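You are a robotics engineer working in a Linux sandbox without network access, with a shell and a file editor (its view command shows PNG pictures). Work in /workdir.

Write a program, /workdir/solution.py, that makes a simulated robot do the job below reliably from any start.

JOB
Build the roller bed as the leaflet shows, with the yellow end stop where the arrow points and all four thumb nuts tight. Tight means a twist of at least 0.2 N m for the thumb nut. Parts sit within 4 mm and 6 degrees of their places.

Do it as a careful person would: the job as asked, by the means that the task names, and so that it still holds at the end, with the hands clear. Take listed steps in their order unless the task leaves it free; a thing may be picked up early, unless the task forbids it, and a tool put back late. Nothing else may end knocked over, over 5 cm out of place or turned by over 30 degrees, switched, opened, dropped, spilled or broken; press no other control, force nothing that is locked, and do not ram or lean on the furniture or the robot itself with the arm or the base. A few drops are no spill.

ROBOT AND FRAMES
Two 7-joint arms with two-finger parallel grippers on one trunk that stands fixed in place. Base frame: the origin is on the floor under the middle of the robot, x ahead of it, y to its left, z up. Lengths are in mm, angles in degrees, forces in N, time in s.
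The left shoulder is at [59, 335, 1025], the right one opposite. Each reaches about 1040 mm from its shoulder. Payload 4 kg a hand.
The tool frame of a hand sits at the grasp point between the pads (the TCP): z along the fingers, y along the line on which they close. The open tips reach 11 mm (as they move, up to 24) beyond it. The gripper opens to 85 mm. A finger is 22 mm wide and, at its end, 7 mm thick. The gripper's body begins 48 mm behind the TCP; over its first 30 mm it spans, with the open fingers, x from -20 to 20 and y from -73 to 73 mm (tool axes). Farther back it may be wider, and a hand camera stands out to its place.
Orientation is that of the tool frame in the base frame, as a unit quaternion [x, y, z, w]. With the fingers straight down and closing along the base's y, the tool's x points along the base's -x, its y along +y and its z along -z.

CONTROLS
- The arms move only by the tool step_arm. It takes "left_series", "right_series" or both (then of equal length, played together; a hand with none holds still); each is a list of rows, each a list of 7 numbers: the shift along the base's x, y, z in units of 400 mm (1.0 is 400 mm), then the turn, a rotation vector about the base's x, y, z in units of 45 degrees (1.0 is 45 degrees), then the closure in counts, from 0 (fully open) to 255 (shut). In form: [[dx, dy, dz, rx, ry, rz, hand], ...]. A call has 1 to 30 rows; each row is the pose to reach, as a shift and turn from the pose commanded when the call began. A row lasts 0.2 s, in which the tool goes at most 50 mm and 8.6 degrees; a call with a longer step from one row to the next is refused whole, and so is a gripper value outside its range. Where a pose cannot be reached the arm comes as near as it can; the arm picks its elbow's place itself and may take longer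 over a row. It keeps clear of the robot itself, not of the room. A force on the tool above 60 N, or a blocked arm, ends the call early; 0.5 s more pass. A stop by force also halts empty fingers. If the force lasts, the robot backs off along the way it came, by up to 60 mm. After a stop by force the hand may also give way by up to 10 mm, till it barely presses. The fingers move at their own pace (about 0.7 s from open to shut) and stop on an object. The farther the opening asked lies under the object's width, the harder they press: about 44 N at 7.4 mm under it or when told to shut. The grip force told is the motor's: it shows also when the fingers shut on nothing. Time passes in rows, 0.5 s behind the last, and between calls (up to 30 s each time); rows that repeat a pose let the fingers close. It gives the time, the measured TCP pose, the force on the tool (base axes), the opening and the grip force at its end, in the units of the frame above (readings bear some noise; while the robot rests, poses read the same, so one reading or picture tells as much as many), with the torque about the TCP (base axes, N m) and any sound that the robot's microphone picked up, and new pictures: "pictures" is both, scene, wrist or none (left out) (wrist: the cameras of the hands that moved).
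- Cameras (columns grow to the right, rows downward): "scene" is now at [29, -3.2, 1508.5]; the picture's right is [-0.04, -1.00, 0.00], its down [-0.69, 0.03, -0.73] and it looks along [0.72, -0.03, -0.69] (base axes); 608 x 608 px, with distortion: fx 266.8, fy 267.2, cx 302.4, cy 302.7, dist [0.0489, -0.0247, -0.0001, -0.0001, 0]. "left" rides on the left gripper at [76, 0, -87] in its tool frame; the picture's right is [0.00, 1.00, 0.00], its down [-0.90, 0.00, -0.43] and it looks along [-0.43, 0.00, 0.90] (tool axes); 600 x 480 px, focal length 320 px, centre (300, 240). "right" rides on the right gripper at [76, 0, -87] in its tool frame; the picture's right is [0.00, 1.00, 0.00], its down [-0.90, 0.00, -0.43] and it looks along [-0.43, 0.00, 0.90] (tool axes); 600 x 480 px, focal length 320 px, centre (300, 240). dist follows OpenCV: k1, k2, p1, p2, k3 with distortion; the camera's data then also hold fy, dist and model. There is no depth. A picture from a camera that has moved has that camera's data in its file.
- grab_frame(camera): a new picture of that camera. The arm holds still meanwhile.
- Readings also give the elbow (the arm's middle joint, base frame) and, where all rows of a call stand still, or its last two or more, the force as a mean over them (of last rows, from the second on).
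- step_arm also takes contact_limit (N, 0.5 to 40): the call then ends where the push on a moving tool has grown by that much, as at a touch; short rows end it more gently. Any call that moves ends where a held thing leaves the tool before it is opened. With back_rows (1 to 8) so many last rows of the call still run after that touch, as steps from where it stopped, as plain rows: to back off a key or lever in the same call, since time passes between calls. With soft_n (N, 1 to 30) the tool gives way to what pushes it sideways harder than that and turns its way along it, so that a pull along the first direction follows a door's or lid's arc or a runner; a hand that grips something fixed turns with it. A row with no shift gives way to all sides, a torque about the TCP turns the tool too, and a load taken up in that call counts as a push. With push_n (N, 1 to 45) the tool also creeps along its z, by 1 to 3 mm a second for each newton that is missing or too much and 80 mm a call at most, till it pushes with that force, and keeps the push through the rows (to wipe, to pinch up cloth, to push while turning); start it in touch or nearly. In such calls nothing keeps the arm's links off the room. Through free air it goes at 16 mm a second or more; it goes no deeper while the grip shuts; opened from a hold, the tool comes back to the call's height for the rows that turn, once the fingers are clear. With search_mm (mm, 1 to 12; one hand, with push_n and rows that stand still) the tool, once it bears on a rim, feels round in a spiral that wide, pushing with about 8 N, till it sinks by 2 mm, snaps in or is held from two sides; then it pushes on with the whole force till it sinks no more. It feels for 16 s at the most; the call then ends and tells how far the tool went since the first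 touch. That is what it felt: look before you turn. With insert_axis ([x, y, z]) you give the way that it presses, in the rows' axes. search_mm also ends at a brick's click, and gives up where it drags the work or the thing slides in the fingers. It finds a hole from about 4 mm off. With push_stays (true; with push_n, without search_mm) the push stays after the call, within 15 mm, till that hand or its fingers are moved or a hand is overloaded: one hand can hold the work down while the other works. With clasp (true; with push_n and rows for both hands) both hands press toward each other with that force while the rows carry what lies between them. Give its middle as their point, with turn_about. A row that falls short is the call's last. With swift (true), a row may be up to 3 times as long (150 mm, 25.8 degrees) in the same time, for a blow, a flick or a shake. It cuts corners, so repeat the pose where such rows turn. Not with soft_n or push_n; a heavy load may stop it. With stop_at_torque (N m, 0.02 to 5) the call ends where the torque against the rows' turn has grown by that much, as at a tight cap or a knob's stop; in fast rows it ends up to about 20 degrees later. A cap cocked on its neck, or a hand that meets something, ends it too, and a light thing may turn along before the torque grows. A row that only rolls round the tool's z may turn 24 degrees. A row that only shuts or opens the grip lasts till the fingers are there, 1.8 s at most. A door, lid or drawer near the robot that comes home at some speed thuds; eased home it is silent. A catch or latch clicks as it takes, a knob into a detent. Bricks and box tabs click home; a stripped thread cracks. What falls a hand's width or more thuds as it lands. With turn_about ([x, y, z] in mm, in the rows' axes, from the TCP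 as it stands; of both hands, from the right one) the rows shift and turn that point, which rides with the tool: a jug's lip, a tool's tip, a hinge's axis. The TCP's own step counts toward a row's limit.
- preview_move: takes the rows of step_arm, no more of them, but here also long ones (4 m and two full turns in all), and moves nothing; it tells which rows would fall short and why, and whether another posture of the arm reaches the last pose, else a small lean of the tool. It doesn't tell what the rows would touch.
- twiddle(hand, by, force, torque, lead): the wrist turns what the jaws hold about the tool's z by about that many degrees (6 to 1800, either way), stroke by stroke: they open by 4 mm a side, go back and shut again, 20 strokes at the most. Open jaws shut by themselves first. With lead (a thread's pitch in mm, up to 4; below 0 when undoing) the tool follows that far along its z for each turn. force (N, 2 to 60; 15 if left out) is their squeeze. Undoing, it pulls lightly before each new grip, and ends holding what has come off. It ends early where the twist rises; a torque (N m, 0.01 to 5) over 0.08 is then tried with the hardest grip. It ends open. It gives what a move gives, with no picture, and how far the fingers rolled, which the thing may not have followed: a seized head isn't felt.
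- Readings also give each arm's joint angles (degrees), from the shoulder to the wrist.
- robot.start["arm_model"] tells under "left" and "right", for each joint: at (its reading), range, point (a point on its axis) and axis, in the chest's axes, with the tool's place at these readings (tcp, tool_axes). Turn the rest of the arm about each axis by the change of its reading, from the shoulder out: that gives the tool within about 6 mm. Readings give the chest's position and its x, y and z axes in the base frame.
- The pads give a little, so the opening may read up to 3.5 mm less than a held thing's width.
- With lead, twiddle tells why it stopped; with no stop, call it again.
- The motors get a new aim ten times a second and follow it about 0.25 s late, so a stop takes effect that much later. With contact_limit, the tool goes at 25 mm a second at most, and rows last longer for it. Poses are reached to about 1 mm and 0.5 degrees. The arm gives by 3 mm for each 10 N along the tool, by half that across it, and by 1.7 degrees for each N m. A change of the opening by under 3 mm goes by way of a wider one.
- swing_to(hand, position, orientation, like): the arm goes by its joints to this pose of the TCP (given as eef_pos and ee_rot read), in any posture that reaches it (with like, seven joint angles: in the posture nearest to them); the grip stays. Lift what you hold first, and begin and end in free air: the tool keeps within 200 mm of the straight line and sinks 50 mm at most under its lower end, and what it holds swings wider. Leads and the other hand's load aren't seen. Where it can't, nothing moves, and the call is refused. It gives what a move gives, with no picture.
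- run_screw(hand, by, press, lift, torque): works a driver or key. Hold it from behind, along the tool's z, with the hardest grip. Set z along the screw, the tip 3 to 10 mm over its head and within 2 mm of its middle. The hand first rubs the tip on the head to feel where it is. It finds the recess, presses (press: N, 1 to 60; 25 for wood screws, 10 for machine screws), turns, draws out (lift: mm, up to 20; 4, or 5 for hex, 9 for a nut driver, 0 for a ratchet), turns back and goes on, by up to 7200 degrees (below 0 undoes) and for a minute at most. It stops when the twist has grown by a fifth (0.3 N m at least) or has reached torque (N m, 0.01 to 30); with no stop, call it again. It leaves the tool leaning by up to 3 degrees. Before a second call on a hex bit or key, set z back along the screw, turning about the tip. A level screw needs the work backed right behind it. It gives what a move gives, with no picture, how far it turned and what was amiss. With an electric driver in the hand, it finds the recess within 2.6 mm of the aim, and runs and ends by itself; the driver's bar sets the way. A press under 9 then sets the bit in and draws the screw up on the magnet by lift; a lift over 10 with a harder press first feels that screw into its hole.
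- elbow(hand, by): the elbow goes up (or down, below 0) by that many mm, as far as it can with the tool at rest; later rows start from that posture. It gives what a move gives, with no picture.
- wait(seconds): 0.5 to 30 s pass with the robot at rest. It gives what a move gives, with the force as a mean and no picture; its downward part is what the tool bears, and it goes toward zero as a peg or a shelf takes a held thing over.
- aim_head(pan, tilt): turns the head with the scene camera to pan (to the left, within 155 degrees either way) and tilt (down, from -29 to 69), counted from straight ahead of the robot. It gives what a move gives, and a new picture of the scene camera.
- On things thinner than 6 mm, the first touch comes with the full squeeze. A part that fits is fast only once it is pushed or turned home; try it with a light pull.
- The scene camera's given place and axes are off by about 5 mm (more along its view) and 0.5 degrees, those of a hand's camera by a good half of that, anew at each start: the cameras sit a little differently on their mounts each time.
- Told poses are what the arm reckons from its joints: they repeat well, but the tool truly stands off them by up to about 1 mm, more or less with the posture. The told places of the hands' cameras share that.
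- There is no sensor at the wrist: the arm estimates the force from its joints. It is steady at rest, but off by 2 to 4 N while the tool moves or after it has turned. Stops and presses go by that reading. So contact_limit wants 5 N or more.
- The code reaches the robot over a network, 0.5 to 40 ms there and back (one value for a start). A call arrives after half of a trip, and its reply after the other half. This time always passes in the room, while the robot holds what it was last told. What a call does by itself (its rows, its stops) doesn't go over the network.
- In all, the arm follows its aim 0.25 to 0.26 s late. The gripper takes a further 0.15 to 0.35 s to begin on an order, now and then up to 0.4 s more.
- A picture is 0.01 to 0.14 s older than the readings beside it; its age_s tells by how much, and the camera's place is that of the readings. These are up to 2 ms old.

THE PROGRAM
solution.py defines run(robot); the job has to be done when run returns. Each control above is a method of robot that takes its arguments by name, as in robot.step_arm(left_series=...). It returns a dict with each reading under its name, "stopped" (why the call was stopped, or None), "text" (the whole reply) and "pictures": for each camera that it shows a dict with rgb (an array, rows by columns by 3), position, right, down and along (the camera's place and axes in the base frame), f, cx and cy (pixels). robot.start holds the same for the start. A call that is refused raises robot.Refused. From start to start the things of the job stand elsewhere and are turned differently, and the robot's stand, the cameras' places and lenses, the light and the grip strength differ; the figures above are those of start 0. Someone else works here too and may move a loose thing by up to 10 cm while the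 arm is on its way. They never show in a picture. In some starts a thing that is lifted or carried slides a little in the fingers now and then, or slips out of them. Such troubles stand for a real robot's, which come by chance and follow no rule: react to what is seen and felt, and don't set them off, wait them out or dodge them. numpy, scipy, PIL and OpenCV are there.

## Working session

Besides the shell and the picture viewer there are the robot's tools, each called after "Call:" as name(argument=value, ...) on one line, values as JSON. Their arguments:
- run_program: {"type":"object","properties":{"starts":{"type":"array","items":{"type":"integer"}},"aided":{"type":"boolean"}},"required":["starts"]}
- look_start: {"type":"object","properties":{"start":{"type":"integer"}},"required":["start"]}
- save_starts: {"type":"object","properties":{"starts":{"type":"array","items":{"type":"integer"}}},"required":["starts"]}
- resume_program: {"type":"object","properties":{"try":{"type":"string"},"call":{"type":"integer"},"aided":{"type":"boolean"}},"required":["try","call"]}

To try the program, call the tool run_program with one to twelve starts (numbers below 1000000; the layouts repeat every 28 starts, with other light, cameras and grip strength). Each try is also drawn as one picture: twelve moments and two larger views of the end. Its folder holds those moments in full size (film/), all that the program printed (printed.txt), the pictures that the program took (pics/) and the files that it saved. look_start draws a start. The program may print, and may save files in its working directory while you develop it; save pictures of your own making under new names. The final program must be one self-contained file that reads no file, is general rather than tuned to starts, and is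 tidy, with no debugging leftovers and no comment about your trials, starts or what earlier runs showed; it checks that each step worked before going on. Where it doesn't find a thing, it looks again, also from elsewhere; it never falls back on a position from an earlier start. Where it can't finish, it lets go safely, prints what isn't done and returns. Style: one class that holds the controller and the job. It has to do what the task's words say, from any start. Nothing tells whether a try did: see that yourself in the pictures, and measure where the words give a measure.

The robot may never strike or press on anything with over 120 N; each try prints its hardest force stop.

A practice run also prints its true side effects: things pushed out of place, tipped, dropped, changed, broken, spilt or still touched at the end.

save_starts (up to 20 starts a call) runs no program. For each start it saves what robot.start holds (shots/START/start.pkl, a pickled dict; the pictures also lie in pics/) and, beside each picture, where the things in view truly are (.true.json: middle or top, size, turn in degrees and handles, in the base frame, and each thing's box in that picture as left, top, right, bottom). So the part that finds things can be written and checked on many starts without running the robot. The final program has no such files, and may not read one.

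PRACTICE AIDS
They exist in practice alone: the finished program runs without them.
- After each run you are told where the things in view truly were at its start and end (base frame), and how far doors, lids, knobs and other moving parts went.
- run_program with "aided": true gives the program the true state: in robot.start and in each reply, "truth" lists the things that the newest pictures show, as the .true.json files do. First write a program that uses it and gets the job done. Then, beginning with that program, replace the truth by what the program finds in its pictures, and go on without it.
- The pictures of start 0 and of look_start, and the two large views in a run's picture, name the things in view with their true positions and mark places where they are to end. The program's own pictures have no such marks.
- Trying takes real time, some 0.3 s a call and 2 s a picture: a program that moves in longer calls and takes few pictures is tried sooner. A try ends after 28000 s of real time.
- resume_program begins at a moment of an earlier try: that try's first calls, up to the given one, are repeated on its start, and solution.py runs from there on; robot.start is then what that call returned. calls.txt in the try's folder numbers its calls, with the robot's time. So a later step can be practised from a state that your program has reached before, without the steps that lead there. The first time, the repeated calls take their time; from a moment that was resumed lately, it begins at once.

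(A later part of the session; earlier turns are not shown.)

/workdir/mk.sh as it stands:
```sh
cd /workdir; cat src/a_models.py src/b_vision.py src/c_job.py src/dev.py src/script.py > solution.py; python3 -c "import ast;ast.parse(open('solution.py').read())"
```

```bash
cd /workdir && cat src/dev.py src/script.py; cat lg; cat show.py; cat dv.py
```

```text
import pickle, traceback, os, time
np.set_printoptions(precision=2, suppress=True, linewidth=200)
class Counter:
    def __init__(s, robot, n=0): s.r = robot; s.n = n; s.start = robot.start; s.Refused = robot.Refused; s.last = None
    def __getattr__(s, k):
        f = getattr(s.r, k)
        def g(**a):
            s.n += 1; s.last = f(**a)
            if k in ('twiddle',): LOG.write(f'{s.n} {k} {a} -> {[l for l in s.last["text"].split(chr(10)) if not l.startswith(("left_","right_","chest","head"))]} {[q for q in s.last if not q.startswith(("left_","right_"))]}\n')
            return s.last
        return g
class Dev(RollerBedBuilder):
    def note(s, *a, hands=(), view=None, part=None):
        l = s.reading; x = ''
        for h in hands:
            x += f" | {h[0]} {figures(s.aim[h]).round(1)[:5]} e{(figures(s.measured(h))-figures(s.aim[h])).round(1)} F{l[h+'_contact_force']} T{l[h+'_wrist_torque']} w{l[h+'_width']} J{[round(j) for j in l[h+'_joint angles']]}"
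        if hands and l['stopped']: x += ' STOP ' + str(l['stopped'])
        if hands and 'sound' in l['text'].lower(): x += ' SOUND ' + ' '.join(t for t in l['text'].split('\n') if 'sound' in t.lower())
        LOG.write(f"{s.robot.n} t{l['clock']:.0f} " + ' '.join(map(str, a)) + x + '\n'); LOG.flush()
        if view is not None: s.shots.setdefault(view.n, []).append(pickle.dumps((part.name, part.pose, a)))
    def look(s, hand):
        v = super().look(hand); v.n = s.robot.n
        pic = s.robot.last['pictures'][hand]
        pickle.dump(dict(pic=pic, hand=hand, truth=s.robot.last.get('truth'), state=s.state()), open(f'v{v.n:04d}.pkl', 'wb'))
        return v
    def state(s): return {k: v for k, v in s.__dict__.items() if k not in ('robot', 'shots')} | {'reading': {k: v for k, v in s.reading.items() if k != 'pictures'}}
    def truth(s, name, near):
        t = [t for t in s.robot.last.get('truth', []) if name in t['name']]
        if t:
            t = min(t, key=lambda t: norm(np.array(t['centre']) - near[:3, 3])); s.note('TRUTH', t['centre'], t['yaw'], t['tilt'], t['foot_top_z'])
    def checkpoint(s, name):
        s.note('CHECKPOINT', name); pickle.dump(s.state(), open(f'c{s.robot.n:04d}.pkl', 'wb'))
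def run(robot):
    global LOG
    LOG = open('log.txt', 'w'); t0 = time.time()
    j = Dev(Counter(robot)); j.shots = {}; j.run_name = None
    for name, call in RESUME:
        state = pickle.load(open(f'/workdir/runs/{name}/c{call:04d}.pkl', 'rb'))
        if abs(state['reading']['clock'] - robot.start['clock']) < 3 and norm(np.subtract(state['reading']['left_eef_pos'], robot.start.get('left_eef_pos', state['reading']['left_eef_pos']))) < 2:
            j.__dict__.update(state); j.robot.n = call; j.run_name = name
    try: script(j)
    except Exception: LOG.write(traceback.format_exc()); print(traceback.format_exc()[-300:])
    LOG.write(f'real {time.time()-t0:.0f}\n'); LOG.close()
RESUME=[]
TIGHTEN=False
def dump(j,tag):
    for h in HANDS:
        if j.held[h]: j.note('STILL HELD'); j.held[h]=None; j.opening[h]=60; j.set_opening([h],60)
        j.travel(h,raised(j.aim[h],max(0,900-j.aim[h][2,3])))
    j.opening=dict.fromkeys(HANDS,85.); j.move({h:j.lookout(h) for h in HANDS})
    views=[]; seen=[]
    for h in HANDS:
        views.append(j.look(h)); seen+=[t for t in j.robot.last['truth'] if t not in seen]
    N={'roller bed base':'base','notched rail':'rail','keeper strip':'keeper','roller':'roller','end stop':'stop','thumb nut':'nut'}
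    for t in seen:
        if t['name'] in N and not any(norm(q.pose[:2,3]-t['centre'][:2])<4 for q in j.parts if q.name==N[t['name']]):
            s=inv(j.base.pose)@pose(*t['centre'])
            if not any(norm((s-q)[:2,3])<4 and t['tilt']<3 for q in KINDS[N[t['name']]].slots): j.note('ODD',t); print('ODD',t['name'],t['centre'],t['yaw'],t['tilt'],t['foot_top_z'])
    for part in list(j.parts):
        if not any([j.measure(v,part,LYING) for v in views]) and part is not j.base: j.parts=j.others(part)
    j.survey()
def script(j):
    if not TIGHTEN: Dev.tighten=lambda *a:None
    j.prepare(); j.checkpoint('prepared'); slid=False; n=0
    for name in ('rail','roller','keeper','stop','nut'):
        while j.open_slots[name]:
            try:
                if not j.loose(name): j.note('SKIP',name); j.open_slots[name].pop(); continue
                if name=='rail' and len(j.open_slots[name])==1 and not slid:
                    j.slide_base([s for s in KINDS['rail'].slots if not np.allclose(s,j.open_slots['rail'][0])][0]); slid=True; j.checkpoint('slid')
                j.install(name); j.checkpoint(name)
            except RuntimeError as e:
                j.note('SETBACK',e); print(j.robot.n,e); j.checkpoint('setback'); dump(j,name); n+=1
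                if n>=3: return
#!/bin/bash
# lg run from to [pattern]
awk -v a=$2 -v b=$3 '$1+0>=a && $1+0<=b && $2 ~ /^t/' runs/$1/log.txt | grep -v -e search -e notches | grep -E "${4:-.}" | sed -E 's/ J\[[^]]*\]//g; s/ T\[[^]]*\]//g; s/  */ /g; s/\[ /[/g; s/stopped in row/row/; s/; the commanded pose is now the measured one//' | cut -c1-${W:-170}
from dv import *
# show.py cols scale run:n ...
ims=[]; cols=int(sys.argv[1]); sc=float(sys.argv[2])
for a in sys.argv[3:]:
    if ':' in a: run,a=a.split(':')
    j,v,d=load(run,int(a)); h=d['hand']
    if j.held[h]: j.fit([v],[(j.held[h],HELD)],(12,8,5,3,2,2))
    if j.base: j.fit([v],[(j.base,LYING)])
    im=draw(j,v,j.parts,sc); cv2.putText(im,f'{run} {a}',(4,20),0,.6,(0,255,0)); ims.append(im)
while len(ims)%cols: ims.append(ims[0]*0)
cv2.imwrite('pics/m.png',np.vstack([np.hstack(ims[i:i+cols]) for i in range(0,len(ims),cols)]))
import pickle,sys,time
exec(open('/workdir/src/a_models.py').read()); exec(open('/workdir/src/b_vision.py').read()+open('/workdir/src/c_job.py').read())
from vis import L
from lay import things
np.set_printoptions(precision=2,suppress=True,linewidth=160)
NAMES={'roller bed base':'base','notched rail':'rail','keeper strip':'keeper','roller':'roller','end stop':'stop','thumb nut':'nut'}
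def draw(job,view,parts,scale=2,grip=True):
    im=cv2.resize((np.clip(view.image,0,1)*255).astype(np.uint8)[:,:,::-1],None,fx=scale,fy=scale,interpolation=cv2.INTER_CUBIC)
    for part in parts:
        e=job.visible_edges(view,part)
        if len(e)<1: continue
        m=job.match(view,part,e,2)
        eye=(inv(part.pose)@view.pose@view.mount.pose)[:3,3]
        uv=job.pixels(view,carry(part.pose,outline(e,eye)))
        for q,o,c in zip(uv,m.miss,m.clear):
            cv2.circle(im,tuple((((q+.5)*scale-.5)*16).astype(int)),16,(0,255,0) if c>.3 and abs(o)<.7 else (0,200,255) if c>.3 and abs(o)<1.2 else (0,0,255),-1,cv2.LINE_AA,4)
    return im
class Off(RollerBedBuilder):
    def __init__(s): pass
    def note(s,*a,**k):
        if s.loud: print(*a)
def load(run,n,loud=False):
    d=pickle.load(open(f'/workdir/runs/{run}/v{n:04d}.pkl','rb')); j=Off(); j.__dict__.update(d['state']); j.loud=loud
    return j,j.view_of(d['hand'],d['pic']),d
```

```bash
cd /workdir && sh mk.sh && ls runs | tail -30
```

```text
009_start6
009_start8
010_start0
010_start15
010_start18
010_start8
011_start15
011_start18
011_start28
012_start15
012_start18
012_start28
012_start8
013_start28
014_start18
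015_start28
016_start28
017_start28
018_start1
018_start10
018_start11
018_start12
018_start13
018_start2
018_start3
018_start4
018_start5
018_start6
018_start7
018_start9
```

Call:
run_program(starts=[1,2,3,4], aided=true)

```text
start 1: the program ran to its end; ended at 216 s after 147 calls; force stops 0; side effects: none; picture: runs/019_start1/film.png
truly, at the start (base frame, mm): roller bed base middle [705.0, -26.0, 769.0], turned -93.0 degrees; notched rail middle [673.0, 178.0, 754.0], turned 1.0 degrees; keeper strip middle [722.0, 242.0, 751.0], turned 1.0 degrees; notched rail middle [708.0, -244.0, 754.0], turned 2.0 degrees; keeper strip middle [686.0, -292.0, 751.0], turned -2.0 degrees; roller middle [559.0, 405.0, 759.0], turned -90.0 degrees; roller middle [619.0, 404.0, 759.0], turned -90.0 degrees; roller middle [679.0, 404.0, 759.0], turned -90.0 degrees; roller middle [561.0, -470.0, 759.0], turned -65.0 degrees; roller middle [615.0, -445.0, 759.0], turned -65.0 degrees; roller middle [670.0, -419.0, 759.0], turned -65.0 degrees; end stop middle [554.0, -48.0, 756.0], turned -88.0 degrees; thumb nut middle [660.0, 294.0, 749.0], turned 10.0 degrees; thumb nut middle [744.0, 290.0, 749.0], turned 0.0 degrees; thumb nut middle [782.0, -355.0, 749.0], turned 5.0 degrees; thumb nut middle [881.0, -376.0, 749.0], turned -27.0 degrees
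truly, at the end (base frame, mm): roller bed base middle [662.0, -23.0, 769.0], turned -94.0 degrees; notched rail middle [588.0, -17.0, 766.0], turned -94.0 degrees; keeper strip middle [722.0, 242.0, 751.0], turned 1.0 degrees; notched rail middle [762.0, -31.0, 766.0], turned 76.0 degrees; keeper strip middle [686.0, -292.0, 751.0], turned -2.0 degrees; roller middle [672.0, 106.0, 770.0], turned 3.0 degrees; roller middle [670.0, 70.0, 774.0], turned 0.0 degrees; roller middle [679.0, 404.0, 759.0], turned -90.0 degrees; roller middle [561.0, -470.0, 759.0], turned -65.0 degrees; roller middle [615.0, -445.0, 759.0], turned -65.0 degrees; roller middle [670.0, -419.0, 759.0], turned -65.0 degrees; end stop middle [723.0, 191.0, 756.0], turned 1.0 degrees; thumb nut middle [660.0, 294.0, 749.0], turned 10.0 degrees; thumb nut middle [744.0, 290.0, 749.0], turned 0.0 degrees; thumb nut middle [782.0, -355.0, 749.0], turned 5.0 degrees; thumb nut middle [881.0, -376.0, 749.0], turned -27.0 degrees
86 the base isn't where it was
109 the roller isn't in the fingers as it was taken
ODD roller bed base [662.0, -23.0, 769.0] -94.0 0 [740.0, 797.0]
ODD notched rail [588.0, -17.0, 766.0] -94.0 0 [752.0, 780.0]
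ODD notched rail [762.0, -31.0, 766.0] 76.0 3 [750.0, 781.0]
ODD roller [671.0, 104.0, 770.0] 1.0 4 [751.0, 790.0]
138 the roller doesn't keep still in the fingers
ODD notched rail [762.0, -31.0, 766.0] 76.0 3 [750.0, 781.0]
ODD roller [672.0, 106.0, 770.0] 3.0 4 [751.0, 790.0]
ODD roller [670.0, 70.0, 774.0] 0.0 46 [744.0, 805.0]

start 2: the program ran to its end; ended at 533 s after 373 calls; force stops 0; side effects: none; picture: runs/019_start2/film.png
truly, at the start (base frame, mm): roller bed base middle [697.0, -41.0, 769.0], turned -89.0 degrees; notched rail middle [683.0, 170.0, 754.0], turned 1.0 degrees; keeper strip middle [685.0, 216.0, 751.0], turned 0.0 degrees; notched rail middle [720.0, -244.0, 754.0], turned -2.0 degrees; keeper strip middle [711.0, -294.0, 751.0], turned 0.0 degrees; roller middle [554.0, 375.0, 759.0], turned -84.0 degrees; roller middle [614.0, 381.0, 759.0], turned -84.0 degrees; roller middle [673.0, 388.0, 759.0], turned -84.0 degrees; roller middle [562.0, -437.0, 759.0], turned -107.0 degrees; roller middle [620.0, -455.0, 759.0], turned -107.0 degrees; roller middle [677.0, -472.0, 759.0], turned -107.0 degrees; end stop middle [572.0, -84.0, 756.0], turned -95.0 degrees; thumb nut middle [790.0, 292.0, 749.0], turned -36.0 degrees; thumb nut middle [758.0, 347.0, 749.0], turned 27.0 degrees; thumb nut middle [884.0, -345.0, 749.0], turned -9.0 degrees; thumb nut middle [769.0, -374.0, 749.0], turned -32.0 degrees
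truly, at the end (base frame, mm): roller bed base middle [653.0, -27.0, 769.0], turned -89.0 degrees; notched rail middle [578.0, -28.0, 766.0], turned -88.0 degrees; keeper strip middle [727.0, -25.0, 791.0], turned -88.0 degrees; notched rail middle [728.0, -24.0, 766.0], turned 92.0 degrees; keeper strip middle [577.0, -28.0, 791.0], turned 92.0 degrees; roller middle [650.0, 94.0, 775.0], turned 1.0 degrees; roller middle [651.0, 46.0, 775.0], turned 1.0 degrees; roller middle [652.0, -2.0, 775.0], turned 1.0 degrees; roller middle [657.0, -146.0, 775.0], turned -178.0 degrees; roller middle [655.0, -98.0, 775.0], turned -178.0 degrees; roller middle [654.0, -50.0, 775.0], turned -179.0 degrees; end stop middle [657.0, -172.0, 800.0], turned 2.0 degrees; thumb nut middle [724.0, 120.0, 799.0], turned -58.0 degrees; thumb nut middle [574.0, 116.0, 799.0], turned 24.0 degrees; thumb nut middle [884.0, -345.0, 749.0], turned -9.0 degrees; thumb nut middle [581.0, -174.0, 803.0], turned -21.0 degrees
333 the nut isn't in the fingers as it was taken
ODD roller [661.0, 91.0, 775.0] -1.0 4 [760.0, 789.0]
ODD roller [660.0, 42.0, 775.0] -1.0 4 [760.0, 789.0]
ODD roller [659.0, -6.0, 775.0] -1.0 4 [760.0, 789.0]
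ODD roller [658.0, -149.0, 775.0] 179.0 4 [760.0, 789.0]
ODD roller [658.0, -101.0, 775.0] 179.0 4 [760.0, 789.0]
ODD roller [659.0, -53.0, 775.0] 179.0 4 [760.0, 789.0]
349 the left hand was stopped: stopped in row 3 (left hand): the arm was blocked; the commanded pose is now the measured one
ODD keeper strip [729.0, -28.0, 791.0] -89.0 0 [780.0, 802.0]
ODD notched rail [730.0, -27.0, 766.0] 91.0 0 [752.0, 780.0]
ODD roller [654.0, 93.0, 775.0] 0.0 4 [760.0, 789.0]
ODD roller [655.0, 44.0, 775.0] 0.0 4 [760.0, 789.0]
ODD roller [655.0, -4.0, 775.0] 0.0 4 [760.0, 789.0]
ODD roller [657.0, -147.0, 775.0] -179.0 4 [760.0, 789.0]
ODD roller [657.0, -99.0, 775.0] -179.0 4 [760.0, 789.0]
ODD roller [656.0, -51.0, 775.0] -180.0 4 [760.0, 789.0]
ODD thumb nut [728.0, 118.0, 799.0] -43.0 0 [790.0, 808.0]
ODD thumb nut [578.0, 116.0, 799.0] 23.0 0 [790.0, 808.0]
365 the left hand was stopped: stopped in row 3 (left hand): the arm was blocked; the commanded pose is now the measured one
ODD roller bed base [653.0, -27.0, 769.0] -89.0 0 [740.0, 797.0]
ODD notched rail [578.0, -28.0, 766.0] -88.0 0 [752.0, 780.0]
ODD keeper strip [727.0, -25.0, 791.0] -88.0 0 [780.0, 802.0]
ODD notched rail [728.0, -24.0, 766.0] 92.0 0 [752.0, 780.0]
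ODD keeper strip [577.0, -28.0, 791.0] 92.0 0 [780.0, 802.0]
ODD roller [650.0, 94.0, 775.0] 1.0 4 [760.0, 789.0]
ODD roller [651.0, 46.0, 775.0] 1.0 4 [760.0, 789.0]
ODD roller [652.0, -2.0, 775.0] 1.0 4 [760.0, 789.0]
ODD roller [657.0, -146.0, 775.0] -178.0 4 [760.0, 789.0]
ODD roller [655.0, -98.0, 775.0] -178.0 4 [760.0, 789.0]
ODD roller [654.0, -50.0, 775.0] -179.0 4 [760.0, 789.0]
ODD thumb nut [724.0, 120.0, 799.0] -58.0 0 [790.0, 808.0]
ODD thumb nut [574.0, 116.0, 799.0] 24.0 0 [790.0, 808.0]

start 3: the program ran to its end; ended at 208 s after 131 calls; force stops 0; side effects: none; picture: runs/019_start3/film.png
truly, at the start (base frame, mm): roller bed base middle [690.0, -32.0, 769.0], turned -94.0 degrees; notched rail middle [777.0, 189.0, 754.0], turned -3.0 degrees; keeper strip middle [778.0, 239.0, 751.0], turned -2.0 degrees; notched rail middle [689.0, -235.0, 754.0], turned 0.0 degrees; keeper strip middle [703.0, -284.0, 751.0], turned 1.0 degrees; roller middle [556.0, 401.0, 759.0], turned -102.0 degrees; roller middle [614.0, 388.0, 759.0], turned -102.0 degrees; roller middle [673.0, 375.0, 759.0], turned -102.0 degrees; roller middle [555.0, -462.0, 759.0], turned -78.0 degrees; roller middle [614.0, -449.0, 759.0], turned -78.0 degrees; roller middle [672.0, -436.0, 759.0], turned -78.0 degrees; end stop middle [540.0, -41.0, 756.0], turned -103.0 degrees; thumb nut middle [779.0, 293.0, 749.0], turned 22.0 degrees; thumb nut middle [866.0, 291.0, 749.0], turned 14.0 degrees; thumb nut middle [834.0, -364.0, 749.0], turned -8.0 degrees; thumb nut middle [756.0, -356.0, 749.0], turned 4.0 degrees
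truly, at the end (base frame, mm): roller bed base middle [651.0, -28.0, 769.0], turned -92.0 degrees; notched rail middle [576.0, -25.0, 766.0], turned -91.0 degrees; keeper strip middle [778.0, 239.0, 751.0], turned -2.0 degrees; notched rail middle [725.0, -30.0, 766.0], turned 88.0 degrees; keeper strip middle [703.0, -284.0, 751.0], turned 1.0 degrees; roller middle [556.0, 401.0, 759.0], turned -102.0 degrees; roller middle [614.0, 388.0, 759.0], turned -102.0 degrees; roller middle [673.0, 375.0, 759.0], turned -102.0 degrees; roller middle [555.0, -462.0, 759.0], turned -78.0 degrees; roller middle [614.0, -449.0, 759.0], turned -78.0 degrees; roller middle [672.0, -436.0, 759.0], turned -78.0 degrees; end stop middle [727.0, 192.0, 756.0], turned -2.0 degrees; thumb nut middle [779.0, 293.0, 749.0], turned 22.0 degrees; thumb nut middle [866.0, 291.0, 749.0], turned 14.0 degrees; thumb nut middle [834.0, -364.0, 749.0], turned -8.0 degrees; thumb nut middle [756.0, -356.0, 749.0], turned 4.0 degrees
106 the right hand was stopped: stopped in row 2 (right hand): the arm was blocked; the commanded pose is now the measured one
ODD notched rail [725.0, -30.0, 766.0] 88.0 0 [752.0, 780.0]
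118 the rail isn't where it was
126 the rail isn't where it was

start 4: the program ran to its end; ended at 448 s after 311 calls; force stops 0; side effects: none; picture: runs/019_start4/film.png
truly, at the start (base frame, mm): roller bed base middle [716.0, -19.0, 769.0], turned -89.0 degrees; notched rail middle [722.0, 181.0, 754.0], turned 3.0 degrees; keeper strip middle [754.0, 239.0, 751.0], turned -4.0 degrees; notched rail middle [717.0, -228.0, 754.0], turned 1.0 degrees; keeper strip middle [692.0, -293.0, 751.0], turned 2.0 degrees; roller middle [573.0, 387.0, 759.0], turned -73.0 degrees; roller middle [630.0, 405.0, 759.0], turned -73.0 degrees; roller middle [687.0, 423.0, 759.0], turned -73.0 degrees; roller middle [565.0, -436.0, 759.0], turned -104.0 degrees; roller middle [624.0, -450.0, 759.0], turned -104.0 degrees; roller middle [682.0, -464.0, 759.0], turned -104.0 degrees; end stop middle [553.0, 45.0, 756.0], turned -89.0 degrees; thumb nut middle [762.0, 299.0, 749.0], turned -15.0 degrees; thumb nut middle [832.0, 310.0, 749.0], turned 28.0 degrees; thumb nut middle [848.0, -352.0, 749.0], turned 16.0 degrees; roller rest middle [624.0, -450.0, 745.0], turned -104.0 degrees
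truly, at the end (base frame, mm): roller bed base middle [660.0, -15.0, 769.0], turned -91.0 degrees; notched rail middle [584.0, -14.0, 766.0], turned -91.0 degrees; keeper strip middle [585.0, -12.0, 813.0], turned -91.0 degrees; notched rail middle [735.0, -16.0, 766.0], turned 89.0 degrees; keeper strip middle [585.0, -14.0, 791.0], turned 89.0 degrees; roller middle [662.0, 105.0, 775.0], turned -1.0 degrees; roller middle [661.0, 57.0, 775.0], turned -1.0 degrees; roller middle [662.0, 9.0, 775.0], turned -1.0 degrees; roller middle [660.0, -135.0, 775.0], turned 179.0 degrees; roller middle [660.0, -87.0, 775.0], turned 179.0 degrees; roller middle [660.0, -38.0, 775.0], turned 179.0 degrees; end stop middle [722.0, 193.0, 756.0], turned 3.0 degrees; thumb nut middle [762.0, 299.0, 749.0], turned -15.0 degrees; thumb nut middle [832.0, 310.0, 749.0], turned 28.0 degrees; thumb nut middle [848.0, -352.0, 749.0], turned 16.0 degrees; thumb nut middle [753.0, -418.0, 749.0], turned 5.0 degrees
220 the base isn't where it was
ODD roller [662.0, 105.0, 775.0] -1.0 4 [760.0, 789.0]
ODD roller [661.0, 57.0, 775.0] -1.0 4 [760.0, 789.0]
ODD roller [662.0, 9.0, 775.0] -1.0 4 [760.0, 789.0]
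ODD roller [660.0, -135.0, 775.0] 179.0 4 [760.0, 789.0]
ODD roller [660.0, -87.0, 775.0] 179.0 4 [760.0, 789.0]
ODD roller [660.0, -38.0, 775.0] 179.0 4 [760.0, 789.0]
264 the keeper doesn't go into its place
ODD roller [662.0, 105.0, 775.0] -1.0 4 [760.0, 789.0]
ODD roller [661.0, 57.0, 775.0] -1.0 4 [760.0, 789.0]
ODD roller [662.0, 9.0, 775.0] -1.0 4 [760.0, 789.0]
ODD roller [660.0, -135.0, 775.0] 179.0 4 [760.0, 789.0]
ODD roller [660.0, -87.0, 775.0] 179.0 4 [760.0, 789.0]
ODD roller [660.0, -38.0, 775.0] 179.0 4 [760.0, 789.0]
302 the keeper doesn't keep still in the fingers
ODD roller [662.0, 105.0, 775.0] -1.0 4 [760.0, 789.0]
ODD roller [661.0, 57.0, 775.0] -1.0 4 [760.0, 789.0]
ODD roller [662.0, 9.0, 775.0] -1.0 4 [760.0, 789.0]
ODD roller [660.0, -135.0, 775.0] 179.0 4 [760.0, 789.0]
ODD roller [660.0, -87.0, 775.0] 179.0 4 [760.0, 789.0]
ODD roller [660.0, -38.0, 775.0] 179.0 4 [760.0, 789.0]
```

```bash
cd /workdir && echo "--- start1" && W=200 ./lg 019_start1 66 90 && echo "--- start3" && W=220 ./lg 019_start3 84 108
```

```text
--- start1
66 t115 move | r [700.7 -244.8 903.3 1.4 -25. ] e[0. 0.2 0.5 -0. 0. 0.3] F[-0.7, 1.3, 1.3] w59.7
67 t115 measure rail 0.92 [-0.02 0.2 -0.13 -0. 0. -0.08]
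68 t117 move | r [700.7 -244.6 808.2 1.3 -25. ] e[-0.3 0.2 0.2 0.1 0. 0.2] F[-0.2, -1.1, 3.1] w35.6
69 t117 measure rail 0.89 [0.01 -0.1 0.38 -0. -0.01 0. ]
70 t119 move | r [700.7 -244.7 773.6 1.3 -25. ] e[0.2 -0. -0.5 0.1 0. 0.2] F[-0.9, 0.5, 0.9] w35.6
71 t120 grip | r [700.7 -244.7 773.6 1.3 -25. ] e[0.2 -0.1 -0.5 0.1 0. 0.2] F[-0.6, -0.2, 1.0] w20.1
72 t121 move | r [700.7 -244.7 842.8 1.3 -25. ] e[-0.1 0.6 0.2 0. 0. 0.3] F[-2.6, 1.2, -2.9] w20.1
73 t124 move | r [734.2 -244.7 842.8 87.5 -25. ] e[0.2 0.7 -0.4 -0.2 -0.1 0.1] F[-1.1, 0.5, -3.0] w20.1
74 t126 move | r [734.2 -23.6 842.8 87.5 -25. ] e[-0.2 0.5 0.2 0. -0.1 -0.2] F[-1.5, 0.1, -3.7] w20.1
75 t128 move | r [734.2 -23.6 835.8 87.5 -25. ] e[-0.3 0.2 -0.2 0. -0.1 -0.2] F[0.4, 0.5, -2.8] w20.1
76 t128 move | r [734.2 -23.6 835.8 87.5 -25. ] e[-0.3 0.3 -0.1 0. -0.1 -0.2] F[0.3, 0.5, -2.7] w20.1
77 t128 measure rail 0.92 [-0.06 0.15 0.15 -0.01 0.01 -0.2 ]
77 t128 measure base 0.7 [-0.62 -0.44 -0.16 -0.06 -0.02 0.13]
77 t128 misfit [-0.44 -0.99 50.48 -0.43 1.86 50.87] [0.3, 0.5, -2.7]
78 t130 move | r [734. -22.7 832.4 87.8 -25. ] e[0.3 0.3 -0.3 0.1 0. -0.2] F[-0.4, 0.6, -3.2] w20.1
79 t135 move | r [734. -22.7 821.4 87.8 -25. ] e[0.7 -0.8 0.5 0. 0.1 -0.5] F[1.9, 0.0, -1.7] w20.1
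80 t135 measure rail 0.93 [-0.04 0.01 0.12 -0. 0.23 -0.02]
80 t135 measure base 0.61 [0.99 -0.1 -0.09 0.01 0. 0.06]
80 t135 misfit [0.32 -1.12 35.64 0.33 0.64 37.79] [1.9, 0.0, -1.7]
81 t136 move | r [733.9 -23.7 815.7 87.9 -25.2] e[0.9 -0.1 0.2 -0.2 -0.2 -0.1] F[4.0, -0.4, -1.7] w20.1
82 t142 move | r [733.9 -23.7 804.2 87.9 -25.2] e[1.1 -1.4 2. -0.1 -0.7 -0. ] F[-0.8, -2.4, 1.9] w20.1
83 t142 measure rail 0.94 [0.6 -0.01 -0.32 -0.01 -2.1 -0.12]
83 t142 measure base 0.6 [0.28 0.1 -0.08 0. -0. 0.01]
83 t142 misfit [-0.09 -1.3 28.7 0.28 0.03 13.54] [-0.8, -2.4, 1.9]
84 t144 move | r [733.9 -23.7 840.7 87.9 -25.2] e[-0.3 0.7 -0.6 0. 0. 0.2] F[-1.1, -0.2, -3.5] w20.1
85 t145 move | r [734. -23.4 835.7 88.1 -23.1] e[-0. 0.3 0.5 -0.1 -0.3 0.1] F[-0.9, 0.7, -1.8] w20.1
86 t145 measure rail 0.9 [0.03 -0.06 0.01 -0.01 -0.12 0.13]
86 t145 measure base 0.34 [0.02 0.08 -0.05 -0.01 -0. -0.02]
86 t145 SETBACK the base isn't where it was
86 t145 CHECKPOINT setback
86 t145 STILL HELD
87 t147 grip | r [734. -23.4 835.7 88.1 -23.1] e[-0. 0.4 0.5 -0.2 0.1 0.2] F[-1.6, 2.0, -3.2] w59.7
88 t148 move | r [734. -23.4 881.9 88.1 -23.1] e[-0.3 0.6 0.3 -0.2 0.1 0.2] F[0.2, 1.6, -2.0] w59.7
89 t149 move | r [734. -23.4 900. 88.1 -23.1] e[-0.3 0.4 -0.1 -0.2 0.1 0.2] F[-0.8, 1.7, -2.6] w59.7
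90 t153 move | l [530. 250. 1110. 0. -27.] e[-0.3 0.1 -0.5 0.4 0.1 -0.3] F[0.6, 1.8, -1.0] w85.1 | r [530. -290. 1110. 0. -27.] e[-0.4 0.6 0.1 0.2 0. -0.2] F[0.4, 1.0, -1.9] w85.1
--- start3
84 t142 move | r [729.5 -36.2 826.9 88.4 -25.3] e[-0.5 -0.3 0.2 -0.1 -0.2 0.1] F[0.2, 1.3, -3.3] w19.9
85 t143 move | r [729.4 -36.3 835.5 88.4 -25.6] e[-0.1 0.4 -0.1 0.2 -0.1 -0.1] F[1.8, 2.7, -2.2] w19.9
86 t143 measure rail 0.87 [0.01 0. 0.02 -0.01 -0.05 -0.01]
86 t143 measure base 0.86 [-0.73 -0.26 -0.13 -0.01 -0.01 0.12]
86 t143 misfit [0.05 -0.51 50.78 0.05 -0.7 50.25] [1.8, 2.7, -2.2]
87 t144 move | r [729.2 -35.4 832.3 88.5 -25.6] e[0.2 0.1 0.2 0.1 -0.2 -0.1] F[1.7, 2.0, -1.6] w19.9
88 t149 move | r [729.2 -35.4 821.3 88.5 -25.6] e[-0.2 -1.2 -0.3 -0.5 0. 0.3] F[-1.2, -0.1, -0.8] w19.9
89 t149 measure rail 0.87 [-0. -0. -0.04 -0.01 -0.01 -0.01]
89 t149 measure base 0.63 [0.72 0.24 0.09 0.01 0.01 -0.09]
89 t149 misfit [0.25 -0.67 35.99 0.25 0.6 35.81] [-1.2, -0.1, -0.8]
90 t151 move | r [729.4 -36.2 816. 88.4 -25.6] e[-0.2 -0.1 0. -0.4 0.1 0.2] F[1.2, 0.4, 1.6] w19.9
91 t156 move | r [729.4 -36.2 804.5 88.4 -25.6] e[-0.1 -0.5 1.1 -0.3 0.3 0.1] F[0.0, 2.3, 3.4] w19.9
92 t156 measure rail 0.78 [-0.88 0.01 0.35 -0.01 2.75 -0.06]
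92 t156 measure base 0.8 [0.09 0.25 0.13 0. -0. -0.06]
92 t156 misfit [-1.17 -0.93 11.98 -0.7 0.36 29.24] [0.0, 2.3, 3.4]
93 t158 move | r [729.4 -36.2 842.5 88.4 -25.6] e[-0.2 -0.4 0.1 0.3 -0.1 0.1] F[1.7, 2.5, -3.9] w19.9
94 t159 move | r [729.6 -37.1 835. 88.4 -28.3] e[0.5 -0.4 0.1 -0.2 -0.1 -0. ] F[0.6, 1.8, -2.1] w19.9
95 t159 measure rail 0.89 [0.05 -0.01 0.04 -0.01 -0.18 -0.04]
95 t159 measure base 0.9 [-0.82 -0.43 -0.47 -0.01 -0.02 -0.01]
95 t159 misfit [-0.41 -2.22 51.52 -0.41 -0.85 49.89] [0.6, 1.8, -2.1]
96 t161 move | r [729.3 -36.2 831.5 88.5 -28.1] e[-0.3 -0.3 -0.5 -0.2 -0.3 -0. ] F[1.2, 3.2, -1.1] w19.9
97 t166 move | r [729.3 -36.2 820.5 88.5 -28.1] e[-0.4 -0.7 0. -0.3 -0. 0.1] F[-0.8, 1.3, -0.5] w19.9
98 t166 measure rail 0.92 [-0.15 -0.01 0.11 -0.01 0.47 0.08]
98 t166 measure base 0.83 [0.98 0.21 0.21 0. 0.02 0.03]
98 t166 misfit [0.52 -0.73 34.69 0.54 0.35 37.54] [-0.8, 1.3, -0.5]
99 t167 move | r [729.4 -37.3 815. 88.4 -28.6] e[-0.1 -0.1 -0.2 -0.4 0.1 0.3] F[0.0, 1.9, -1.3] w19.9
100 t173 move | r [729.4 -37.3 803.5 88.4 -28.6] e[-0. -0.1 1.4 -0.2 0.5 0.1] F[-0.3, 2.8, 2.8] w19.9
101 t173 measure rail 0.66 [-0.18 0. -0.7 -0. -0.59 -0.24]
101 t173 measure base 0.8 [-0.32 -0.06 0.19 0.01 0. 0.07]
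101 t173 misfit [-0.47 -1.86 19.87 -0.45 1.06 19.56] [-0.3, 2.8, 2.8]
102 t174 move | r [729.4 -36.4 785.8 88.7 -28. ] e[-0. -1.1 18.6 -0.6 -0.5 0.1] F[-1.5, 1.0, 0.8] w19.9 STOP row 5 (right hand): the force on the tool changed by as much as was asked; the commanded pose now lies on the r
103 t174 measure rail 0.65 [-0.31 0.02 -0.33 -0. 0.31 -0.04]
103 t174 measure base 0.8 [0.05 0.11 0.05 -0. -0. 0. ]
103 t174 misfit [-0.48 -1.88 19.54 -0.46 1.04 18.44] [-1.5, 1.0, 0.8]
104 t176 move | r [729.4 -37.5 836. 88.1 -28.5] e[-2.3 -0.2 -25.2 -0.6 0.8 0.9] F[5.7, 3.4, -15.7] w19.9
105 t177 move | r [729.6 -36.3 835.8 88.7 -28.3] e[-2.4 -1.4 -23.7 -1.1 0.8 1.1] F[4.5, 2.2, -15.3] w20.4
106 t179 move | r [729.6 -36.3 835.8 88.7 -28.3] e[-3.8 0.3 -27.7 -1.2 0.5 1.7] F[6.2, 1.4, -8.5] w19.9 STOP row 2 (right hand): the arm was blocked
106 t179 SETBACK the right hand was stopped: row 2 (right hand): the arm was blocked
106 t179 CHECKPOINT setback
106 t179 STILL HELD
107 t181 grip | r [725.8 -36. 808.1 87.6 -27.8] e[0.4 -0.2 -1. 0.2 -0.2 -0. ] F[-0.6, -1.2, -1.8] w59.6
108 t182 move | r [725.8 -36. 849.6 87.6 -27.8] e[-2.2 0.3 6.5 0.7 -0.2 -0.1] F[0.6, -0.2, -0.6] w59.6
```

View /workdir/runs/019_start1/film.png

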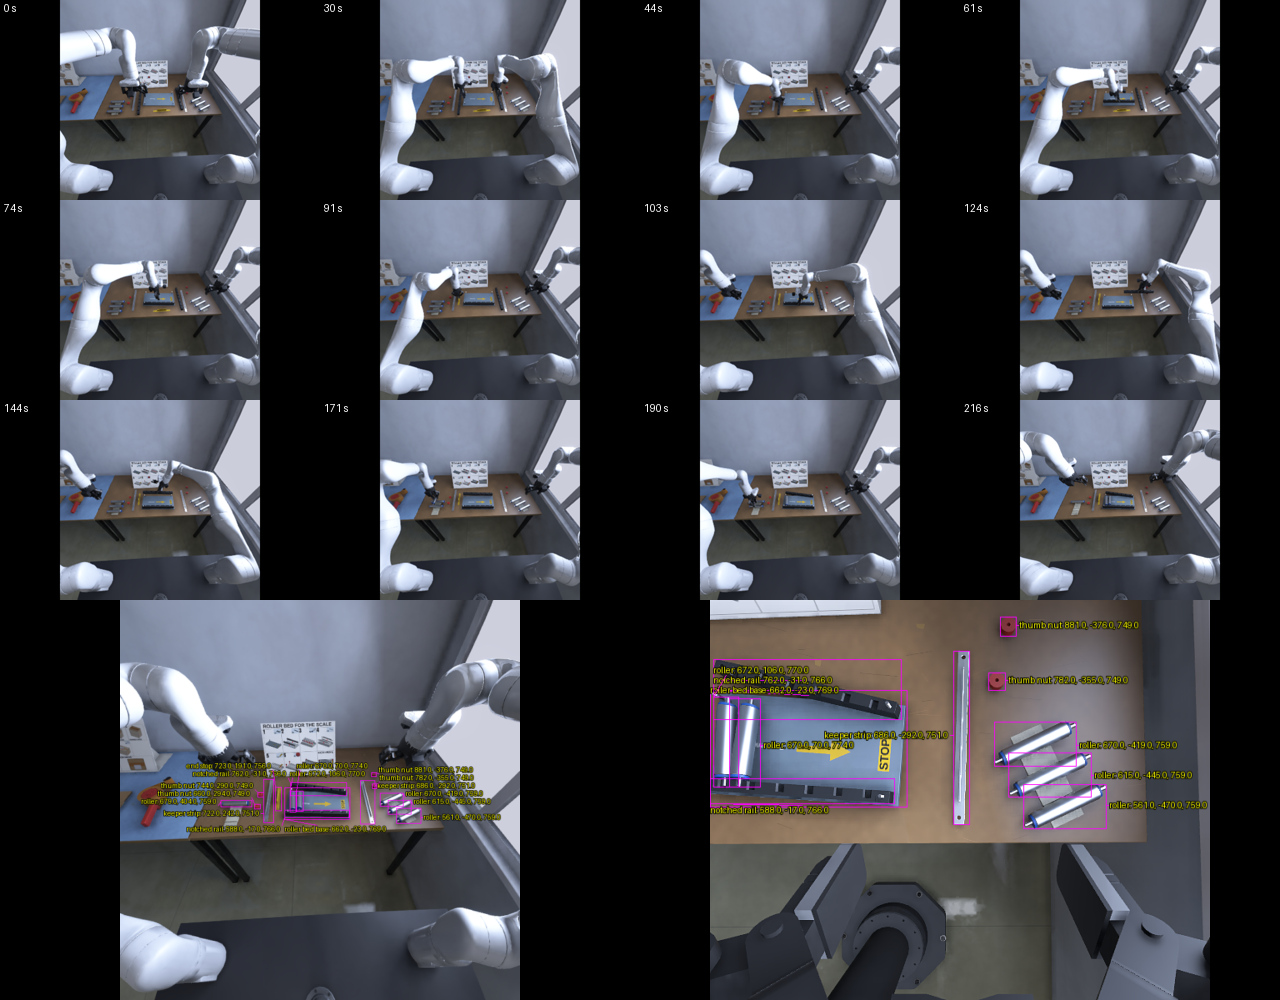

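```bash
cd /workdir && awk '$1>=100 && $1<=108' runs/019_start3/log.txt | cut -c1-420; echo; W=200 ./lg 019_start3 74 84; echo "--- start4"; W=200 ./lg 019_start4 204 221
```

```text
100 t173 move | r [729.4 -37.3 803.5  88.4 -28.6] e[-0.  -0.1  1.4 -0.2  0.5  0.1] F[-0.3, 2.8, 2.8] T[-0.41, 0.05, -0.35] w19.9 J[0, 74, -46, 42, 19, 63, 68]
101 t173 measure rail 0.66 [-0.18  0.   -0.7  -0.   -0.59 -0.24]
101 t173 measure base 0.8 [-0.32 -0.06  0.19  0.01  0.    0.07]
101 t173 misfit [-0.47 -1.86 19.87 -0.45  1.06 19.56] [-0.3, 2.8, 2.8]
102 t174 move | r [729.4 -36.4 785.8  88.7 -28. ] e[-0.  -1.1 18.6 -0.6 -0.5  0.1] F[-1.5, 1.0, 0.8] T[0.05, 0.05, -0.25] w19.9 J[-1, 74, -46, 43, 18, 63, 68] STOP stopped in row 5 (right hand): the force on the tool changed by as much as was asked; the commanded pose now lies on the row's line, as far along as the tool got
103 t174 measure rail 0.65 [-0.31  0.02 -0.33 -0.    0.31 -0.04]
103 t174 measure base 0.8 [ 0.05  0.11  0.05 -0.   -0.    0.  ]
103 t174 misfit [-0.48 -1.88 19.54 -0.46  1.04 18.44] [-1.5, 1.0, 0.8]
104 t176 move | r [729.4 -37.5 836.   88.1 -28.5] e[ -2.3  -0.2 -25.2  -0.6   0.8   0.9] F[5.7, 3.4, -15.7] T[0.08, -0.31, -0.63] w19.9 J[0, 73, -46, 42, 18, 65, 67]
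105 t177 move | r [729.6 -36.3 835.8  88.7 -28.3] e[ -2.4  -1.4 -23.7  -1.1   0.8   1.1] F[4.5, 2.2, -15.3] T[-0.08, -0.05, -0.88] w20.4 J[0, 73, -46, 41, 18, 66, 67]
106 t179 move | r [729.6 -36.3 835.8  88.7 -28.3] e[ -3.8   0.3 -27.7  -1.2   0.5   1.7] F[6.2, 1.4, -8.5] T[0.1, -0.09, -0.16] w19.9 J[0, 74, -45, 41, 18, 66, 68] STOP stopped in row 2 (right hand): the arm was blocked; the commanded pose is now the measured one
106 t179 SETBACK the right hand was stopped: stopped in row 2 (right hand): the arm was blocked; the commanded pose is now the measured one
106 t179 CHECKPOINT setback
106 t179 STILL HELD
107 t181 grip | r [725.8 -36.  808.1  87.6 -27.8] e[ 0.4 -0.2 -1.   0.2 -0.2 -0. ] F[-0.6, -1.2, -1.8] T[0.18, -0.03, 0.01] w59.6 J[0, 74, -45, 41, 17, 66, 68]
108 t182 move | r [725.8 -36.  849.6  87.6 -27.8] e[-2.2  0.3  6.5  0.7 -0.2 -0.1] F[0.6, -0.2, -0.6] T[-0.2, -0.05, 0.11] w59.6 J[1, 70, -46, 39, 16, 70, 67]

74 t125 move | r [729.2 -36.3 842.3 88.1 -25. ] e[-0.1 0.1 -0.4 0.1 0. -0.1] F[1.0, 0.9, -2.3] w19.9
75 t126 move | r [729.2 -36.3 835.3 88.1 -25. ] e[0.2 0.2 0.4 0.1 0. -0.3] F[2.5, 2.3, -0.8] w19.9
76 t127 move | r [729.2 -36.3 835.3 88.1 -25. ] e[0. 0.3 0.2 0.1 0. -0.1] F[2.6, 2.3, -0.6] w19.9
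77 t127 measure rail 0.89 [-1.3 0.19 -0.25 -0.01 0.35 -0.09]
77 t127 measure base 0.83 [0.62 -0. -0.22 0.02 -0.03 0.08]
77 t127 misfit [-0.03 -1.13 49.48 -0.03 0.09 51.25] [2.6, 2.3, -0.6]
78 t128 move | r [729.4 -35.7 832.3 88.2 -25.3] e[-0.3 -0.1 -0.2 -0.1 -0.2 -0.1] F[1.0, 2.2, -0.6] w19.9
79 t133 move | r [729.4 -35.7 821.3 88.2 -25.3] e[-0.2 -0.7 0.1 -0.2 -0.1 0. ] F[-1.6, 0.8, -1.1] w19.9
80 t133 measure rail 0.87 [0.01 0.02 -0.07 -0.01 -0.1 -0.06]
80 t133 measure base 0.81 [0.64 0.14 0.09 0.01 0.01 0.07]
80 t133 misfit [0.25 -1.4 36.49 0.26 0.68 35.78] [-1.6, 0.8, -1.1]
81 t134 move | r [729.5 -36.2 816. 88.4 -25.3] e[-0.3 -0.2 0.3 -0.4 -0.1 0. ] F[-0.9, 2.7, -0.9] w19.9
82 t140 move | r [729.5 -36.2 804.5 88.4 -25.3] e[-0.2 -0.1 9.1 -0.4 -0.1 0. ] F[-3.8, -1.0, 11.6] w19.9
83 t140 measure rail 0.87 [-0.1 -0.03 0.08 -0.01 0.38 -0.06]
83 t140 measure base 0.8 [-0.05 -0.09 0.14 0. 0. -0.02]
83 t140 misfit [0.16 -1.56 27.52 0.17 0.49 28.82] [-3.8, -1.0, 11.6]
84 t142 move | r [729.5 -36.2 826.9 88.4 -25.3] e[-0.5 -0.3 0.2 -0.1 -0.2 0.1] F[0.2, 1.3, -3.3] w19.9
--- start4
204 t316 measure keeper 0.91 [0.14 0.34 0.02 -0.01 -0. -0.07]
205 t317 move | r [712.1 -291.6 807.5 2.4 -20. ] e[-0. -0.4 0.3 0. 0.2 0.2] F[-0.7, 2.0, -0.5] w19.5
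206 t317 measure keeper 0.91 [-0.14 -0.06 0.05 -0.01 -0. 0.06]
207 t320 move | r [712. -291.7 772.6 2.4 -20. ] e[-0.3 -0.6 0.3 -0. 0.2 0.2] F[1.2, -2.1, 0.3] w19.5
208 t321 grip | r [712. -291.7 772.6 2.4 -20. ] e[-0.2 -0.7 0.5 -0. 0.2 0.2] F[1.5, -3.2, 0.2] w4.0
209 t322 move | r [712. -291.7 837.4 2.4 -20. ] e[-0.8 -0.4 0.3 -0. 0.2 0.2] F[-1.2, -2.7, 0.8] w4.0
210 t325 move | r [650. -291.7 837.4 89.2 -20. ] e[-0.7 0.2 -0.2 -0.1 -0.2 0.2] F[-2.4, -2.9, -0.7] w4.0
211 t328 move | r [650. 5.9 837.4 89.2 -20. ] e[0.1 0.2 0.1 0.1 -0.2 -0.2] F[-2.7, -3.1, -3.4] w4.0
212 t329 move | r [585.2 5.9 837.4 89.2 -20. ] e[-0.3 -0.8 -0.2 -0. -0.2 -0.2] F[-2.2, -3.3, -0.9] w4.0
213 t330 move | r [585.2 5.9 834.2 89.2 -20. ] e[-0.2 -0.2 -0. 0.1 -0.1 -0.2] F[-2.8, -3.0, -0.8] w4.0
214 t331 move | r [585.2 5.9 834.2 89.2 -20. ] e[-0.1 -0.2 0.3 0.1 -0.1 -0.2] F[-2.8, -3.2, -1.1] w4.0
215 t331 measure keeper 0.87 [-1.93 -0.12 1.23 0.02 -0.09 0.06]
215 t331 measure base 0.84 [0.43 -0.08 0.02 -0.03 0.03 0.05]
215 t331 misfit [-1.03 -0.65 24.2 -1.02 -0.86 22.75] [-2.8, -3.2, -1.1]
216 t332 move | r [585.1 7.3 830. 89.2 -19.9] e[0.1 0. 0.3 0.1 0. -0.2] F[-3.2, -2.9, -1.1] w4.0
217 t337 move | r [585.1 7.3 819. 89.2 -19.9] e[-0.2 -1.2 -0.2 0. 0.2 -0. ] F[-1.6, -5.5, -1.4] w4.0
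218 t337 measure keeper 0.8 [-0.22 0.08 -0.65 0.06 0. -0.07]
218 t337 measure base 0.91 [0.04 0.33 0.15 0. -0. 0.16]
218 t337 misfit [-0.74 -0.88 7.18 -0.74 0.27 7.83] [-1.6, -5.5, -1.4]
219 t339 move | r [585.4 7.3 812.1 89.5 -19.9] e[0. -1.2 1.2 -0.2 -0.1 0. ] F[0.1, -5.0, 1.5] w4.0
220 t339 measure keeper 0.84 [0.07 -0.02 -0.36 0.06 -0.24 0.08]
220 t339 measure base 0.0 [-0.99 -0.18 0.13 -0. -0. -0.05]
220 t339 SETBACK the base isn't where it was
220 t339 CHECKPOINT setback
220 t339 STILL HELD
221 t341 grip | r [585.4 7.3 812.1 89.5 -19.9] e[0.5 -1.4 1.2 -0.1 -0.2 0.1] F[0.2, -0.5, 0.1] w60.1
```

```bash
cd /workdir && python3 show.py 2 1.3 019_start3:101 103 019_start1:83 86
```

```text
(no output)
```

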